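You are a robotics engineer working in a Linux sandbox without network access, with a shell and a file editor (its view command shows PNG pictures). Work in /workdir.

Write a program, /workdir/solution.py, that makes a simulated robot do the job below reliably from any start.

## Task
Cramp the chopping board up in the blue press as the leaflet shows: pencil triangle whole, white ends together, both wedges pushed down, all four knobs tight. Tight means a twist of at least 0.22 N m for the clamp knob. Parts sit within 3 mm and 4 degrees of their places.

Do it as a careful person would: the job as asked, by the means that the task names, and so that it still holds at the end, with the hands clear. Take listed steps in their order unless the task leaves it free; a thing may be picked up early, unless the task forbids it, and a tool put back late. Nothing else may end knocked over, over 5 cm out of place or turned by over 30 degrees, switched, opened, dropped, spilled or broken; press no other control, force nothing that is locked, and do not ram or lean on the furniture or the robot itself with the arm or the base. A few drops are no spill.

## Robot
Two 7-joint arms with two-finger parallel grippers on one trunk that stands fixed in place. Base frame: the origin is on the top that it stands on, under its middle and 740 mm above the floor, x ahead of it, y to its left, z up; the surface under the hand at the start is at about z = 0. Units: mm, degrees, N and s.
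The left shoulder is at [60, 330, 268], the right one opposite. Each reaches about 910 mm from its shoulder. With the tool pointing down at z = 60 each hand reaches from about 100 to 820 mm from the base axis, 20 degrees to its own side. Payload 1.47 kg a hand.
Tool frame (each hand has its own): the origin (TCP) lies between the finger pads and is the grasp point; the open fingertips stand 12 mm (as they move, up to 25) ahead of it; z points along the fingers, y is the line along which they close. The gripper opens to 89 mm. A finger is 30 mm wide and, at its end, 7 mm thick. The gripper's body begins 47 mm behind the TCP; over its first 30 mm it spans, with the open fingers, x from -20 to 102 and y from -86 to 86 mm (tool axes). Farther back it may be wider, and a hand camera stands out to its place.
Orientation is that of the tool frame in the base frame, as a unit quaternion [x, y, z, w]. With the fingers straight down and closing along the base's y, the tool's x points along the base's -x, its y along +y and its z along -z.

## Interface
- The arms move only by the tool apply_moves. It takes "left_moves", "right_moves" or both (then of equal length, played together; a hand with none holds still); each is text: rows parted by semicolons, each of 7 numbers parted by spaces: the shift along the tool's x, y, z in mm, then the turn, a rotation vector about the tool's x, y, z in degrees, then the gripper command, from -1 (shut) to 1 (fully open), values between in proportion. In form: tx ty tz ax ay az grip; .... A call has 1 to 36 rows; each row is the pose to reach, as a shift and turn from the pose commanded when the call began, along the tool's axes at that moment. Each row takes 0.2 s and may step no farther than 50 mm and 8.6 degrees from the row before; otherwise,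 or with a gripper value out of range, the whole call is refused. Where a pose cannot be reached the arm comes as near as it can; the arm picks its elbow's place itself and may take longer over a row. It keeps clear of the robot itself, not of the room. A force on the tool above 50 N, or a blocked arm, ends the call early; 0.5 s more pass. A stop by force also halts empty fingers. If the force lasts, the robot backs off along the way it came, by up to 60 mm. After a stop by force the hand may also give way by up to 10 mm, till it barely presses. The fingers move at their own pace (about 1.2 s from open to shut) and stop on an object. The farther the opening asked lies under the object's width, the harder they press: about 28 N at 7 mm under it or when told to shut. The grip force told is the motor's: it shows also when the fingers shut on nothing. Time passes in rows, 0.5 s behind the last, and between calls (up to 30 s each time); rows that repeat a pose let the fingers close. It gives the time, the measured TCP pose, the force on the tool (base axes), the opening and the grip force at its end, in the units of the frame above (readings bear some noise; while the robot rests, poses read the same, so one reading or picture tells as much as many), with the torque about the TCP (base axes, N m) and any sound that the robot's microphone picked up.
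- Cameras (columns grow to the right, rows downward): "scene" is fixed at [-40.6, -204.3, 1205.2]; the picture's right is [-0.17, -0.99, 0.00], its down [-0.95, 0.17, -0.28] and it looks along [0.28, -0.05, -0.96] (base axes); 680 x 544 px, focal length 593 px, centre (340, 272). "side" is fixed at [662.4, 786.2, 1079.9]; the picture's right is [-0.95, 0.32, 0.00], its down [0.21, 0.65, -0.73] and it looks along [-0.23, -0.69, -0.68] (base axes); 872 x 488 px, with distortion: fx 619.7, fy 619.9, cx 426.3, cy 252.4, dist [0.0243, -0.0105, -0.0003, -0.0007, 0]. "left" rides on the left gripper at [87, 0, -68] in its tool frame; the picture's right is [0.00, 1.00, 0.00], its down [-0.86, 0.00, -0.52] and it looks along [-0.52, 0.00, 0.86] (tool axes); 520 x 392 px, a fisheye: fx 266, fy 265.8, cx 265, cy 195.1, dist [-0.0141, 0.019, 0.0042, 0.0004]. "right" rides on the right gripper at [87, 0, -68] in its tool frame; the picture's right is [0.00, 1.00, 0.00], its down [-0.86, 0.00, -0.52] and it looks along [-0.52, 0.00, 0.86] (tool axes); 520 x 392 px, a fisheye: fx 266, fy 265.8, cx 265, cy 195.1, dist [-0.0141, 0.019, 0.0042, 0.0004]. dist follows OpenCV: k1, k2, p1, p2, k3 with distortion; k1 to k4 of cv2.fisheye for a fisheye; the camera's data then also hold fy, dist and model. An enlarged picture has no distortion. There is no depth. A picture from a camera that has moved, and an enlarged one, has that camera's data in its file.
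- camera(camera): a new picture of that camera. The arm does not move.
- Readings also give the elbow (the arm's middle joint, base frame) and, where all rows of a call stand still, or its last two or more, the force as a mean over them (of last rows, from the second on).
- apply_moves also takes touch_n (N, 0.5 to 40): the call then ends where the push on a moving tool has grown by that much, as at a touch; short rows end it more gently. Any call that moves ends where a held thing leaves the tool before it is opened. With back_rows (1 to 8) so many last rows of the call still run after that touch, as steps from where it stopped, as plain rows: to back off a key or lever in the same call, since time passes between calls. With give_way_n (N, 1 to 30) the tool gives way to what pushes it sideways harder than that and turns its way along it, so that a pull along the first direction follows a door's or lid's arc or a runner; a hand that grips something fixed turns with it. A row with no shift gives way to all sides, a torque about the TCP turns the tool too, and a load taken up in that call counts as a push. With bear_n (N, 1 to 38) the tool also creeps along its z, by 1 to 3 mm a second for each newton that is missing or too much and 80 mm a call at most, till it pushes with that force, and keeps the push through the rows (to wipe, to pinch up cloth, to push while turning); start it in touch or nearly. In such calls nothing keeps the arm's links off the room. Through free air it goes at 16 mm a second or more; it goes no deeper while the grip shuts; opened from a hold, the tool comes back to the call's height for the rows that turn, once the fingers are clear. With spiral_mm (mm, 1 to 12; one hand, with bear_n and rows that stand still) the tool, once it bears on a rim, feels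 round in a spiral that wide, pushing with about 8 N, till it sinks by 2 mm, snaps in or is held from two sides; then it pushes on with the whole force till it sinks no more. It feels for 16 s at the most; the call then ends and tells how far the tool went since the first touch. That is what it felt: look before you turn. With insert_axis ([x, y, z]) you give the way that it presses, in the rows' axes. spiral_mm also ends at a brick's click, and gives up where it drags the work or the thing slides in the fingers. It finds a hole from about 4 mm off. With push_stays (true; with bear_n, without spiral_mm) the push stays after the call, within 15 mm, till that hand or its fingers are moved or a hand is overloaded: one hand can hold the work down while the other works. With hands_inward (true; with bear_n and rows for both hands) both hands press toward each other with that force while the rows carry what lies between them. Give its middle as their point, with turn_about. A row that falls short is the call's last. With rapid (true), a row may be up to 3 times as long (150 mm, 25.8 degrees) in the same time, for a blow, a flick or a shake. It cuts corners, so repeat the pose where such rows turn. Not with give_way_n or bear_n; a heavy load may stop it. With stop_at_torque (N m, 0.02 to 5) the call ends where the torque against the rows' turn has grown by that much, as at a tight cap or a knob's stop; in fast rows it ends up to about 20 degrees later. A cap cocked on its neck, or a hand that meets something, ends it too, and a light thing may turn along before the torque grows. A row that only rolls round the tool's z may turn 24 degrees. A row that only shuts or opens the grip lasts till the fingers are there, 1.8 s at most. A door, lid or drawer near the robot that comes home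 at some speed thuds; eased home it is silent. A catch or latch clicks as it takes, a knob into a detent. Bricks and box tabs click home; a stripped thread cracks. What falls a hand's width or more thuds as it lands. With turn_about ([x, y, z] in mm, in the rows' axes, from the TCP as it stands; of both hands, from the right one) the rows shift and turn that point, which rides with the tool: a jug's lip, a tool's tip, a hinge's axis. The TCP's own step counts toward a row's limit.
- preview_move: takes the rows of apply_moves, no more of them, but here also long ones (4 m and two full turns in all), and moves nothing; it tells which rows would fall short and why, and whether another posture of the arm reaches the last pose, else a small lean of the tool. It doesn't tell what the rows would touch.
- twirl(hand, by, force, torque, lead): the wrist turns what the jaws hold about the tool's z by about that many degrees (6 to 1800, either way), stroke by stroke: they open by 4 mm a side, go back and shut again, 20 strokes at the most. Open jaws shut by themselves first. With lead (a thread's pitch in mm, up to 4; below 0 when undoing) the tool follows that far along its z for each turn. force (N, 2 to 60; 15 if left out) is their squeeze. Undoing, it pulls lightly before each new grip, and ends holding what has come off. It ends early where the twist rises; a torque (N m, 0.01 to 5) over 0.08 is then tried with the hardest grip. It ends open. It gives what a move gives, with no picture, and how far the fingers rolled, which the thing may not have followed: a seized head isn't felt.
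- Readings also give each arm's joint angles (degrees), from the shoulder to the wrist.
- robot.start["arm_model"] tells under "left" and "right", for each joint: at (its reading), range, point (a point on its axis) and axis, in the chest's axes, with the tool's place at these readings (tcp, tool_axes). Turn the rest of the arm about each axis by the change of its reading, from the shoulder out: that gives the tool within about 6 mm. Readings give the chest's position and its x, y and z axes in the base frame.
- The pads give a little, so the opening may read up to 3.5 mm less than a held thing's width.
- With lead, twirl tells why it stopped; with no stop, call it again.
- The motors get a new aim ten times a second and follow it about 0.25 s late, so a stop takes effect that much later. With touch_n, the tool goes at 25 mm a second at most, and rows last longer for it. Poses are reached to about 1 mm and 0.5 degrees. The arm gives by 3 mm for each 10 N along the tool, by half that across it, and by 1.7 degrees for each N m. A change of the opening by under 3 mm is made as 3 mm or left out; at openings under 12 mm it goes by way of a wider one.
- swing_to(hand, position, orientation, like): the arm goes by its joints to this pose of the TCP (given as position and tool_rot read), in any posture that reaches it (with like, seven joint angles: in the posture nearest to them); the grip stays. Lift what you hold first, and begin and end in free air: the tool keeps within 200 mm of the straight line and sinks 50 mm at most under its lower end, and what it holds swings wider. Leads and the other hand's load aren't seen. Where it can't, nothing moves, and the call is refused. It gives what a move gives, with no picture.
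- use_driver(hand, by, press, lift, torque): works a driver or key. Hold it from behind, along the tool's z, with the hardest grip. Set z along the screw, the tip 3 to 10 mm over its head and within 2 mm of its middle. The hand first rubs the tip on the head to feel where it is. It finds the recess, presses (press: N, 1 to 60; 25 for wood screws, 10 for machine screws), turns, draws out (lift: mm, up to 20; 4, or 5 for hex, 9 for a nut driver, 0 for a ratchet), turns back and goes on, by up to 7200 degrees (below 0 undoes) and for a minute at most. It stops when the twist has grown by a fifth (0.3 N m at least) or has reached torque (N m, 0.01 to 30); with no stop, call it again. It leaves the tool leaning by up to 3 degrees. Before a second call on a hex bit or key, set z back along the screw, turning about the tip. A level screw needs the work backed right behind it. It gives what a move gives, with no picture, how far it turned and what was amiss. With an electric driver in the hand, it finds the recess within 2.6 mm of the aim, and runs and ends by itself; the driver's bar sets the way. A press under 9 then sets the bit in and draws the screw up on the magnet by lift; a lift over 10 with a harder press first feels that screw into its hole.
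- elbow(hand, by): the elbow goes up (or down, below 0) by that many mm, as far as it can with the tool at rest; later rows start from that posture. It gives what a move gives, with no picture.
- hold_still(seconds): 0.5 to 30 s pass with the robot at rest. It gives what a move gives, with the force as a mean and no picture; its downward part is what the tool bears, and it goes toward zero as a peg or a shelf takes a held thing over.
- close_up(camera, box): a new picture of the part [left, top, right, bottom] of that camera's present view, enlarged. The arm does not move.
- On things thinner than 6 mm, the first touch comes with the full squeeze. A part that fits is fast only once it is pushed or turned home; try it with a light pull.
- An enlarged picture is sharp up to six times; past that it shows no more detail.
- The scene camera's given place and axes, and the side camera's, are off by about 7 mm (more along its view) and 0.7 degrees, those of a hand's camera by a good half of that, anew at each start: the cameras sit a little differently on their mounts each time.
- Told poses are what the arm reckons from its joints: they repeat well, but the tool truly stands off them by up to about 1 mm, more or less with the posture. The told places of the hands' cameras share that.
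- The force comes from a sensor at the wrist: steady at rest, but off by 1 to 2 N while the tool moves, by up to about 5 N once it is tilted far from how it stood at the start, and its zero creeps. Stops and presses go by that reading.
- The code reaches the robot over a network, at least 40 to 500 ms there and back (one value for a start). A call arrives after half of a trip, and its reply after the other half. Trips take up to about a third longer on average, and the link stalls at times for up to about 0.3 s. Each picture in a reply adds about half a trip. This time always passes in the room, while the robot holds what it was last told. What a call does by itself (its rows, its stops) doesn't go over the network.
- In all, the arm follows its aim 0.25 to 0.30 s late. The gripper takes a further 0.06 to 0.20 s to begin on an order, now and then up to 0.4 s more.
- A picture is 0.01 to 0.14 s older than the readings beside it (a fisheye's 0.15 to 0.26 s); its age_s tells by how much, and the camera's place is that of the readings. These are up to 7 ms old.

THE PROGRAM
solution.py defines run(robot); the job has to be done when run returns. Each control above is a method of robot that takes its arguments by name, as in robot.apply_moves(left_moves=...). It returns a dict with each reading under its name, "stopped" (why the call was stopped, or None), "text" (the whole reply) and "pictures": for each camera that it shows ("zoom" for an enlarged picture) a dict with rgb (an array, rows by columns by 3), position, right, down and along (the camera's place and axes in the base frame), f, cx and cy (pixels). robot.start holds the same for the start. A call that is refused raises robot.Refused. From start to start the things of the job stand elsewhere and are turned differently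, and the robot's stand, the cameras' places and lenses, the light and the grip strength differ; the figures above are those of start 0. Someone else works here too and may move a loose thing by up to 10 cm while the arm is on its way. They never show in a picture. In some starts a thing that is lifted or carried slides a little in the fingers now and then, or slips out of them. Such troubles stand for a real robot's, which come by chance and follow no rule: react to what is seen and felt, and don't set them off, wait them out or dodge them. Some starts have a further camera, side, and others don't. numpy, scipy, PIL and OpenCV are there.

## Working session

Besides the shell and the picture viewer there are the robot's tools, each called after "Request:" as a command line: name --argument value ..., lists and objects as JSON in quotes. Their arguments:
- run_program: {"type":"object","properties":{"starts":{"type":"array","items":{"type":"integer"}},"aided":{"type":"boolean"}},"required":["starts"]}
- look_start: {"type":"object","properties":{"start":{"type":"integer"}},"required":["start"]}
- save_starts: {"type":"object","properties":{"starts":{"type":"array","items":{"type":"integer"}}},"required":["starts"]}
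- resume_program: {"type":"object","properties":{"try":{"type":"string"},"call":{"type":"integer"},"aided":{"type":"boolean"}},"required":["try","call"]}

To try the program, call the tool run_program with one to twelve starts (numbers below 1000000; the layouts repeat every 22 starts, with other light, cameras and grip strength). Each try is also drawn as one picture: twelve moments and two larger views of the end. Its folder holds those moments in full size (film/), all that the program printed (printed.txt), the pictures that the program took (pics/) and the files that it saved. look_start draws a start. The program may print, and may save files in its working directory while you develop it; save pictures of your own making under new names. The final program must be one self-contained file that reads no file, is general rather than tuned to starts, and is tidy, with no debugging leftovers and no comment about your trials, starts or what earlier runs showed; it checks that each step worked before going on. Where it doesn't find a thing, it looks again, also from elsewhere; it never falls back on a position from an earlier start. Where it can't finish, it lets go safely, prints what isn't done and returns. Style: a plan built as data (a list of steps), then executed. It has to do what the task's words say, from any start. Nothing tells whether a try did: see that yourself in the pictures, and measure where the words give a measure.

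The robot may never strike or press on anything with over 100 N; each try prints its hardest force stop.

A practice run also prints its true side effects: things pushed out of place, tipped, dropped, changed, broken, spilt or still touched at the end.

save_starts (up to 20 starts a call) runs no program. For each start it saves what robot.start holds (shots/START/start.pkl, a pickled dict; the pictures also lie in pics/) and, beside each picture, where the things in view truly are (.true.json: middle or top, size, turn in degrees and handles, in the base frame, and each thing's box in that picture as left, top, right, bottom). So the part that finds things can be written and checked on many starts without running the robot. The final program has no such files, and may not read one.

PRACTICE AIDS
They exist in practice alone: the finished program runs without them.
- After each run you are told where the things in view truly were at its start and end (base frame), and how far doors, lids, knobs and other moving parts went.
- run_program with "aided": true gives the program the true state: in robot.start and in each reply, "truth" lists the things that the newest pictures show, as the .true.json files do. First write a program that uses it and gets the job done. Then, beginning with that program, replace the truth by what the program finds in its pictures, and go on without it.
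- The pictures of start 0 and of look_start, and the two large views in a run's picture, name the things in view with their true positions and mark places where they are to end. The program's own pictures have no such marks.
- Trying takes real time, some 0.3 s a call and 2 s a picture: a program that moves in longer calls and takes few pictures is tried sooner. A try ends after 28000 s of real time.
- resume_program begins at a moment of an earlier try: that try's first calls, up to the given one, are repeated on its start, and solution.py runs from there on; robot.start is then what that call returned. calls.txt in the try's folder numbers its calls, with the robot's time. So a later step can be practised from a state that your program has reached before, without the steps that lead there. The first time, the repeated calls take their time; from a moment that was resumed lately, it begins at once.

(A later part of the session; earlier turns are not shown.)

View /workdir/v/m.png

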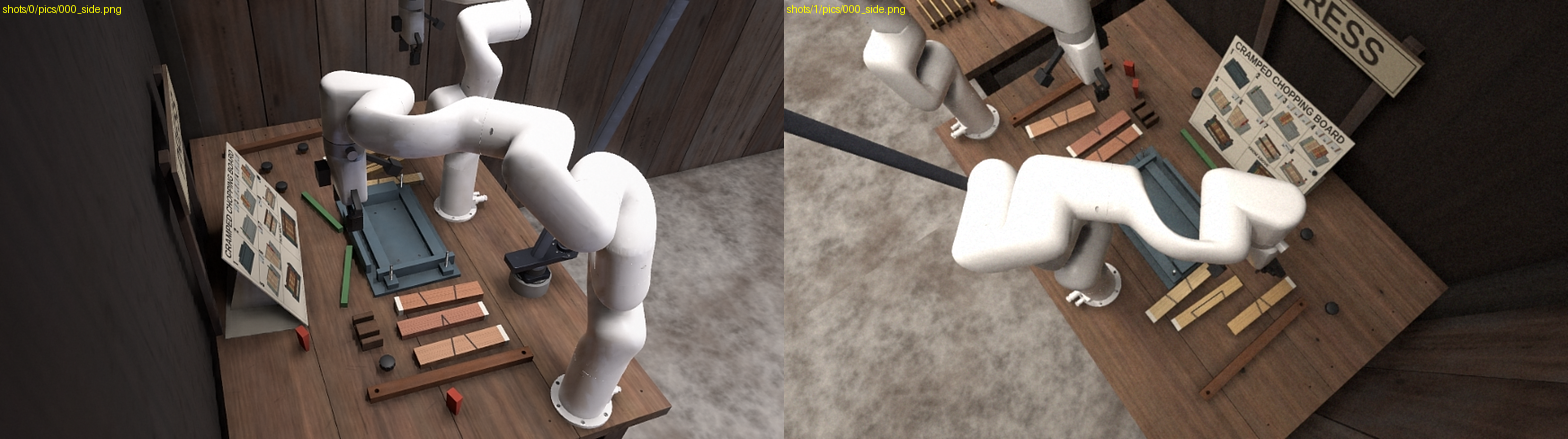

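```bash
cd /workdir && wc -l src/*.py dev/hooks.py && cat build.sh
```

```text
  235 src/a_geo.py
  329 src/b_see.py
  151 src/c_bench.py
  222 src/d_arm.py
  497 src/e_job.py
   84 dev/hooks.py
 1518 total
#!/bin/bash
cd /workdir
cat src/*.py > solution.py
[ "$1" = final ] || cat dev/hooks.py >> solution.py
for f in "${@:2}"; do cat $f >> solution.py; done
python3 -c "import solution" && wc -l solution.py
```

```bash
cd /workdir && cat src/a_geo.py
```

```text
"""Cramps the chopping board up in the blue press, as the leaflet shows.

Both hand cameras survey the bench and are calibrated on the press. PLAN, at the
end of the file, lists the leaflet's steps; each step fetches its part, looks at
how it lies in the fingers, puts it in place by touch and checks the result.
Units are mm, degrees and N. Poses are 4 x 4 matrices. The press's frame has x
toward its back fence and y toward its side fence, with the origin on the bench.
"""
import itertools
from collections import namedtuple

import cv2
import numpy as np
from numpy.linalg import inv, norm
from scipy.optimize import linear_sum_assignment
from scipy.spatial.transform import Rotation


class Trouble(Exception):
    """Something did not work, so that the step has to be tried again."""


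# ---------------------------------------------------------------- geometry

def pose(shift=(0, 0, 0), turn=(0, 0, 0)):
    matrix = np.eye(4)
    matrix[:3, :3] = cv2.Rodrigues(np.radians(np.array(turn, float)))[0]
    matrix[:3, 3] = shift
    return matrix


def flat(x=0.0, y=0.0, z=0.0, yaw=0.0):
    return pose((x, y, z), (0, 0, yaw))


def turned(x=0.0, y=0.0, z=0.0):
    return pose(turn=(x, y, z))


def moved(matrix, points):
    return np.asarray(points, float) @ matrix[:3, :3].T + matrix[:3, 3]


def turn_of(matrix):
    return Rotation.from_matrix(matrix[:3, :3]).as_rotvec(degrees=True)


def yaw_of(matrix):
    return np.degrees(np.arctan2(matrix[1, 0], matrix[0, 0]))


def level(matrix):
    """The upright frame that has the same origin and heading."""
    return flat(*matrix[:3, 3], yaw_of(matrix))


def raised(matrix, by):
    return flat(z=by) @ matrix


def between(first, last, share):
    way = inv(first) @ last
    return first @ pose(share * way[:3, 3], share * turn_of(way))


def tilt_of(matrix):
    return np.degrees(np.arccos(np.clip(matrix[2, 2], -1, 1)))


def unit(vectors):
    return vectors / (norm(vectors, axis=-1, keepdims=True) + 1e-12)


def wrapped(angle):
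    return (angle + 180) % 360 - 180


def ramp(value, low, high):
    return np.clip((value - low) / (high - low), 0, 1)


def block(x, y, z, top_x=None, top_y=None):
    """The two end faces of a box, or of a tapered one."""
    def face(xs, ys, height):
        (x0, x1), (y0, y1) = sorted(xs), sorted(ys)
        return [(x0, y0, height), (x1, y0, height), (x1, y1, height), (x0, y1, height)]
    return np.array([face(x, y, z[0]), face(top_x or x, top_y or y, z[1])], float)


def centred(length, width, height):
    return block((-length / 2, length / 2), (-width / 2, width / 2), (-height / 2, height / 2))


def post(x, y, radius, z, sides=8):
    """The two end faces of an upright cylinder."""
    angles = np.arange(sides) * 2 * np.pi / sides
    return np.array([[(x + radius * np.cos(a), y + radius * np.sin(a), h) for a in angles] for h in z])


class Shape:
    """A body made of convex prisms, with its planes, edges and points on its skin."""

    def __init__(self, prisms, spacing=7.0):
        self.prisms = prisms
        self.corners = np.concatenate([prism.reshape(-1, 3) for prism in prisms])
        self.size = np.ptp(self.corners, axis=0)
        self.radius = norm(self.corners, axis=1).max()
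        self.planes, edges, skin = [], [], []
        for low, top in prisms:
            n = len(low)
            faces = [np.array([low[i], low[(i + 1) % n], top[(i + 1) % n], top[i]]) for i in range(n)] + [low, top]
            middle = (low.mean(0) + top.mean(0)) / 2
            normals = unit(np.array([np.cross(f[2] - f[0], f[3] - f[1]) for f in faces]))
            normals *= np.sign([normal @ (f.mean(0) - middle) for normal, f in zip(normals, faces)])[:, None]
            self.planes.append((normals, np.array([normal @ f[0] for normal, f in zip(normals, faces)])))
            for i in range(n):
                edges += [(low[i], low[(i + 1) % n], normals[i], normals[n]),
                          (top[i], top[(i + 1) % n], normals[i], normals[n + 1]),
                          (low[i], top[i], normals[i], normals[i - 1])]
            for face, normal in zip(faces, normals):
                quads = [face] if len(face) == 4 else [
                    (face[i], face[(i + 1) % n], face.mean(0), face.mean(0)) for i in range(n)]
                for a, b, c, d in quads:
                    s, t = (np.linspace(0, 1, int(norm(side) / spacing) + 2) for side in (b - a, d - a))
                    s, t = (grid.reshape(-1, 1) for grid in np.meshgrid(s, t))
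                    points = (1 - t) * (a + s * (b - a)) + t * (d + s * (c - d))
                    skin.append(np.hstack([points, np.tile(normal, (len(points), 1))]))
        self.edges = np.array(edges)
        self.skin, self.skin_normals = np.hsplit(np.concatenate(skin), 2)
        self.points = np.unique(self.skin.round(2), axis=0)

    def distance(self, points):
        """How far points stay from the body at least; below zero inside."""
        return np.min([(points @ normals.T - offsets).max(-1) for normals, offsets in self.planes], axis=0)

    def hides(self, points, eye):
        hidden = np.zeros(len(points), bool)
        for normals, offsets in self.planes:
            rate = (eye - points) @ normals.T
            share = (offsets - 0.3 - points @ normals.T) / np.where(np.abs(rate) < 1e-9, 1e-9, rate)
            enters = np.where(rate <= -1e-9, share, 0).max(1).clip(0)
            hidden |= enters < np.where(rate > -1e-9, share, 1).min(1).clip(None, 1)
        return hidden


class Thing:
    """A shape somewhere on the bench."""

    def __init__(self, name, kind, shape, at=None):
        self.name, self.kind, self.shape, self.at = name, kind, shape, at
        self.last_seen = self.place = None

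    def lose(self):
        if self.at is not None:
            self.last_seen, self.at = self.at[:3, 3], None

    def distance(self, points):
        return self.shape.distance(moved(inv(self.at), points))


# ---------------------------------------------------------------- the things of the job

RAIL_TOP, BOARD_TOP, BAR_TOP, STUD_TOP = 30.0, 50.0, 72.0, 82.0
SIDE_FENCE, BACK_FENCE, STUD_X, STUD_Y = 142.0, 111.0, 75.0, 172.0
STAVE_WIDTHS = (34, 44, 38, 46, 36, 42)
STRIP_WIDTH = 16
STAVE_PLACES = SIDE_FENCE - STRIP_WIDTH - np.cumsum(STAVE_WIDTHS) + np.array(STAVE_WIDTHS) / 2
PENCIL_TRIANGLE = np.array([(-52, 111), (52, 111), (0, -101)], float)

PRESS = Shape([block((-109.5, 124.5), (-194.5, 194.5), (0, 12)),
               block((60, 90), (-190, 190), (12, RAIL_TOP)),
               block((-90, -60), (-190, 190), (12, RAIL_TOP)),
               block((-105, 105), (SIDE_FENCE, 158), (12, 46)),
               block((BACK_FENCE, 124.5), (-110, 120), (12, 44)),
               block((-56, 56), (-185, -136.5), (12, 48), top_y=(-185, -142.5))]
              + [post(x, y, 3.8, (RAIL_TOP, STUD_TOP)) for x in (-STUD_X, STUD_X) for y in (-STUD_Y, STUD_Y)], 15)
LEAFLET = Shape([block((0, 200), (-210, 210), (0, 262), top_x=(138, 146))], 40)
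SHEET = Shape([block((0, 2), (-210, 210), (0, 262), top_x=(139, 141))], 40)
RACK = Shape([block((-25, 25), ys, (0, 28)) for ys in ((-42, -28.5), (-16.5, 16.5), (28.5, 42))], 10)
STRIP = Shape([centred(200, STRIP_WIDTH, 18)])
BAR = Shape([centred(380, 28, 22)])
WEDGE = Shape([block((-4, 4), (-15, 15), (-30, 30), top_x=(-9, 9))], 5)
KNOB = Shape([post(0, 0, 11.5, (-15, 2), 12), post(0, 0, 17.2, (2, 13), 16)], 6)
STAVES = [Shape([centred(220, width, 20)]) for width in STAVE_WIDTHS]

ARM_BASES = {"left": np.array([60.0, 330.0]), "right": np.array([60.0, -330.0])}
COLUMNS = [Thing("column", "robot", Shape([post(0, 0, radius, (0, height), 12)], 200), flat(x, y))
           for (x, y), radius, height in [(ARM_BASES["left"], 68, 340), (ARM_BASES["right"], 68, 340),
                                          ((0, 0), 70, 340)]]
SHOULDERS = {side: Thing("shoulder", "robot", Shape([post(0, 0, 120, (170, 600), 12)], 200), flat(*base))
             for side, base in ARM_BASES.items()}


def fingertip(opening):
    """How far the fingertips stand ahead of the tool's origin."""
    return float(np.interp(opening, (0, 10, 18, 28, 35, 45, 55, 70, 89),
                           (24.5, 25.1, 25.4, 25.2, 24.7, 23.7, 22, 18.8, 12.5)))


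Gripper = namedtuple("Gripper", "fingers points")
GRIPPERS = {}
GRIPPER_BODY = Shape([block((-38, 38), (-53, 53), (-47, -130)), block((20, 106), (-40, 40), (-50, -92)),
                      block((-60, -30), (-35, 35), (-85, -130)), post(0, 0, 55, (-130, -270))], 22)


def gripper(opening):
    """The hand's shape at this opening, in the tool's frame."""
    opening = round(opening)
    if opening not in GRIPPERS:
        tip, prisms = fingertip(opening), []
        for side in (-1, 1):
            def span(inner, outer):
                return side * (opening / 2 + inner), side * (opening / 2 + outer)
            prisms += [block((-15, 15), span(0, 7), (tip, tip - 5.5)),
                       block((-15, 15), span(0, 12.5), (tip - 5.5, tip - 36)),
                       block((-17, 17), span(0, 14), (tip - 36, tip - 64), top_y=span(-8, 42))]
        fingers = Shape(prisms, 8)
        GRIPPERS[opening] = Gripper(fingers, np.vstack([fingers.points, GRIPPER_BODY.points]))
    return GRIPPERS[opening]


def clearance(points, things, enough=30.0):
    """The least distance between the points and the things, up to what is enough."""
    low, high, least = points.min(0), points.max(0), enough
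    for thing in things:
        corners = moved(thing.at, thing.shape.corners)
        near, far = corners.min(0) - least - 0.1, corners.max(0) + least + 0.1
        if least > 0 and ((high < near) | (low > far)).any():
            continue
        close = points[((points > np.minimum(near, corners.min(0))) & (points < np.maximum(far, corners.max(0)))).all(1)]
        if len(close):
            least = min(least, thing.distance(close).min())
    return least
```

```bash
cd /workdir && cat src/d_arm.py
```

```text
# ---------------------------------------------------------------- an arm

DOWN = turned(x=180)
WIDE_OPEN = 89.0
SHOULDER_HEIGHT, WRIST_BACK, WRIST_OUT = 268.0, 247.0, 76.0
FOLDED, STRETCHED, MOST_TWIST = 132.0, 642.0, 160.0
CARRY_HEIGHT = 130.0
PARKING_BEARINGS = {"left": 105.0, "right": -55.0}
CAMERA = np.array([87.0, 0.0, -68.0])


class Arm:
    """One arm with its gripper and camera, and what it holds."""

    def __init__(self, robot, side, bench):
        self.robot, self.side, self.bench = robot, side, bench
        self.base, self.eye = ARM_BASES[side], Eye()
        self.handed = 1 if side == "right" else -1
        self.other_shoulder = SHOULDERS["left" if side == "right" else "right"]
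        self.held = self.hold = self.held_width = None
        self.read(robot.start)
        self.opening = self.width

    def read(self, reply):
        def reading(name):
            return np.array(reply[f"{self.side}_{name}"], float)
        self.tool = pose(reading("position"), Rotation.from_quat(reading("tool_rot")).as_rotvec(degrees=True))
        self.force, self.moment, self.joints = reading("force"), reading("moment"), reading("joint angles")
        self.width, self.stopped = float(reading("gripper_width")), reply["stopped"] or ""
        if self.held and self.width < self.held_width - 5:
            part, self.held = self.held, None
            part.last_seen = (self.tool @ self.hold)[:3, 3]
            raise Trouble(f"the {part.name} slipped out of the fingers")

    # -- reach and room

    def polar(self, tool):
        """A tool pose as radius, bearing, height, twist and two angles of lean."""
        offset = tool[:2, 3] - self.base
        bearing = np.degrees(np.arctan2(offset[1], offset[0]))
        local = flat(yaw=-bearing) @ tool @ DOWN
        lean = unit(np.cross((0, 0, 1), local[:3, 2])) * tilt_of(local)
        return np.array([norm(offset), bearing, tool[2, 3], yaw_of(turned(*-lean) @ local), lean[0], lean[1]])

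    def from_polar(self, radius, bearing, height, twist, *lean):
        return flat(*self.base, 0, bearing) @ pose((radius, 0, height), (*lean, 0)) @ flat(yaw=twist) @ DOWN

    def reaches(self, tool):
        wrist = tool[:3, 3] - WRIST_BACK * tool[:3, 2]
        out = norm(wrist[:2] - self.base) - WRIST_OUT
        stretch = np.hypot(out, wrist[2] - SHOULDER_HEIGHT)
        return out > 20 and FOLDED <= stretch <= STRETCHED and abs(self.polar(tool)[3]) <= MOST_TWIST + 0.5

    def room(self, tool, enough, hold=None, part=None):
        """How much room the hand has at that pose, with what it holds."""
        part, hold = part or self.held, self.hold if hold is None else hold
        points = gripper(part.shape.size[1] if part else self.opening).points
        points = moved(tool, np.vstack([points, moved(hold, part.shape.points)]) if part else points)
        return min(clearance(points, self.bench.things(part) + [self.other_shoulder], enough), points[:, 2].min())

    # -- moving

    def order(self, control, **details):
        try:
            self.read(control(**details))
        except self.robot.Refused as refusal:
            raise Trouble(f"the {self.side} arm refused a move: {refusal}") from refusal

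    def play(self, rows, **options):
        """Sends rows of shift and turn; tells whether one of the options ended them early."""
        grip = np.clip(2 * self.opening / WIDE_OPEN - 1, -1, 1)
        text = "; ".join(" ".join(f"{value:.3f}" for value in (*row, grip)) for row in rows)
        self.order(self.robot.apply_moves, **{f"{self.side}_moves": text}, **options)
        if self.stopped and not options:
            raise Trouble(f"the {self.side} arm was stopped: {self.stopped}")
        return bool(self.stopped)

    def follow(self, poses, rest=2, **options):
        for start in range(0, len(poses), 20):
            ways = [inv(self.tool) @ goal for goal in poses[start:start + 20]]
            if self.play([(*way[:3, 3], *turn_of(way)) for way in self.line(np.eye(4), ways[0], 48, 8.4) + ways[1:]
                          + ways[-1:] * rest], **options):
                return True
            short = inv(self.tool) @ poses[start + len(ways) - 1]
            if not options and (norm(short[:3, 3]) > 15 or norm(turn_of(short)) > 6):
                raise Trouble(f"the {self.side} arm fell short of its aim")
        return False

    @staticmethod
    def line(first, last, step, turn=7.5):
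        way = inv(first) @ last
        count = int(max(norm(way[:3, 3]) / step, norm(turn_of(way)) / turn)) + 1
        return [between(first, last, (k + 1) / count) for k in range(count)]

    def move(self, goal, step=30):
        self.follow(self.line(self.tool, goal, step))

    def feel(self, goal, force, step=3):
        """Goes toward the goal slowly; tells whether it touched something on the way."""
        return self.follow(self.line(self.tool, goal, step), touch_n=force)

    def lift(self, by):
        self.move(raised(self.tool, by), 15)

    def arc(self, start, end, height, bulge):
        """A way round the arm's base, no lower than that height, as a list of poses."""
        start, end = start.copy(), end.copy()
        start[2], end[2] = max(start[2], height), max(end[2], height)
        change = end - start
        length = norm([abs(change[0]) + 3 * abs(bulge), np.radians(change[1]) * max(start[0], end[0]), change[2]])
        count = int(max(length / 38, np.hypot(change[1] + change[3], norm(change[4:]) + 0.5 * abs(change[1])) / 7)) + 1
        poses = []
        for share in np.linspace(0, 1, count + 1):
            radius, *rest = start + share * change
            farthest = WRIST_OUT + np.sqrt(STRETCHED ** 2 - (rest[1] + WRIST_BACK - SHOULDER_HEIGHT) ** 2)
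            poses.append(self.from_polar(min(radius + bulge * np.sin(np.pi * share), max(farthest, min(start[0], end[0]))), *rest))
        return poses

    def travel(self, goal, lowest=CARRY_HEIGHT):
        """Goes up, round and down to the goal, on the lowest way that has room."""
        start, end = self.polar(self.tool), self.polar(goal)
        wound = -self.handed * self.joints[6]
        start[3] = wound + wrapped(start[3] - wound)
        best, way = 1.0, None
        for height, bulge in itertools.product((lowest, 170, 230, 340), (0, 70, -70, 150)):
            poses = self.arc(start, end, height, bulge)
            if bulge >= 0 or min(self.polar(tool)[0] for tool in poses) > 220:
                room = min(self.room(tool, 16) for tool in poses)
                if room > best + 0.5:
                    best, way = room, poses
                if room >= 16:
                    break
        if way is None:
            raise Trouble(f"the {self.side} arm has no clear way")
        stops = [self.tool] + way + [goal]
        self.follow([tool for first, last in zip(stops, stops[1:]) if not np.allclose(first, last, atol=0.02)
                     for tool in self.line(first, last, 45)] or [goal])
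        if abs(self.joints[4]) > 35 and tilt_of(goal @ DOWN) < 8:
            self.order(self.robot.elbow, hand=self.side, by=250)

    def approach(self, goal, room=14):
        """Travels to where the hand is as close above the goal as that room allows."""
        for height in range(room, 150, 8):
            if self.room(raised(goal, height), room) >= room:
                break
        self.travel(raised(goal, height))

    def park(self):
        """Goes out of the way, and there back to the plain posture with the elbow up."""
        bearing = PARKING_BEARINGS[self.side]
        parked = self.from_polar(420, bearing, 360, 0, 0, 0)
        if norm(self.tool[:3, 3] - parked[:3, 3]) > 20:
            self.travel(parked)
        if abs(self.joints[2]) > 30:
            self.order(self.robot.swing_to, hand=self.side, position=parked[:3, 3].tolist(),
                       orientation=Rotation.from_matrix(parked[:3, :3]).as_quat().tolist(),
                       like=[self.handed * bearing, -10, 0, 110, 0, 80, 0])

    def grip(self, opening):
        self.opening = opening
        self.play([np.zeros(6)])

    def let_go(self, margin):
        part, self.held = self.held, None
        part.at = self.tool @ self.hold
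        self.grip(min(self.width + margin, WIDE_OPEN))

    def roll(self, angle, step, **options):
        count = int(abs(angle) / step - 1e-6) + 1
        return self.play([(0, 0, 0, 0, 0, angle * (k + 1) / count) for k in range(count)], **options)

    def bear(self, force, seconds=0.6, **options):
        return self.play([np.zeros(6)] * round(5 * seconds), bear_n=force, **options)

    # -- looking

    def look(self):
        picture = self.robot.camera(camera=self.side)["pictures"][self.side]
        return View(picture, self.eye, self.tool, self.width)

    @staticmethod
    def viewpoint(x, y, height, yaw, pitch):
        """The tool pose that puts the camera at that place."""
        return flat(x, y, height, yaw) @ DOWN @ turned(y=pitch) @ pose(-CAMERA)

    def look_at(self, point, yaw, height=230):
        """Takes a picture from above that point, or from as near to that as the arm can."""
        self.opening = WIDE_OPEN
        inward = unit(self.base - point[:2])
        for back, up, turn in itertools.product((0, 50, -50, 110, 180), (0, 70, 150), (0, 180, 90, -90)):
            tool = self.viewpoint(*(point[:2] + back * inward), height + up, yaw + turn, 20)
            if self.reaches(tool) and self.room(tool, 20) >= 20:
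                self.travel(tool)
                return self.look()
        raise Trouble(f"the {self.side} hand can't look there")

    def check_hold(self):
        """Sees how the held part lies in the fingers now."""
        view, pads = self.look(), pose((0, 0, fingertip(self.width) - 6))

        def refit(hold):
            def placing(values, _):
                return self.tool @ pads @ pose(values[:3], (0, values[3], values[4])) @ inv(pads) @ hold
            fit = align(self.held.shape, [view], placing, (3, 0.3, 1.5, 1.5, 0.3), (6, 4, 3, 2, 1.5, 1.5))
            return fit.support, inv(self.tool) @ placing(fit.values, view)
        support, hold = refit(self.hold)
        if support < 0.75:
            slides = [pose((dx, 0, dz)) @ pads @ turned(y=pitch) @ inv(pads) @ self.hold
                      for dx, dz, pitch in itertools.product((-7, 0, 7), (0, 6), (-8, 0, 8))]
            support, hold = max([(support + 0.05, hold)] + [refit(slid) for slid in slides], key=lambda found: found[0])
        if support < 0.5:
            raise Trouble(f"the {self.held.name} is not seen in the fingers")
        self.hold = hold

    def carrying(self, at):
        """The tool pose that puts the held part at that pose."""
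        return at @ inv(self.hold)

    def held_at(self):
        return self.tool @ self.hold
```

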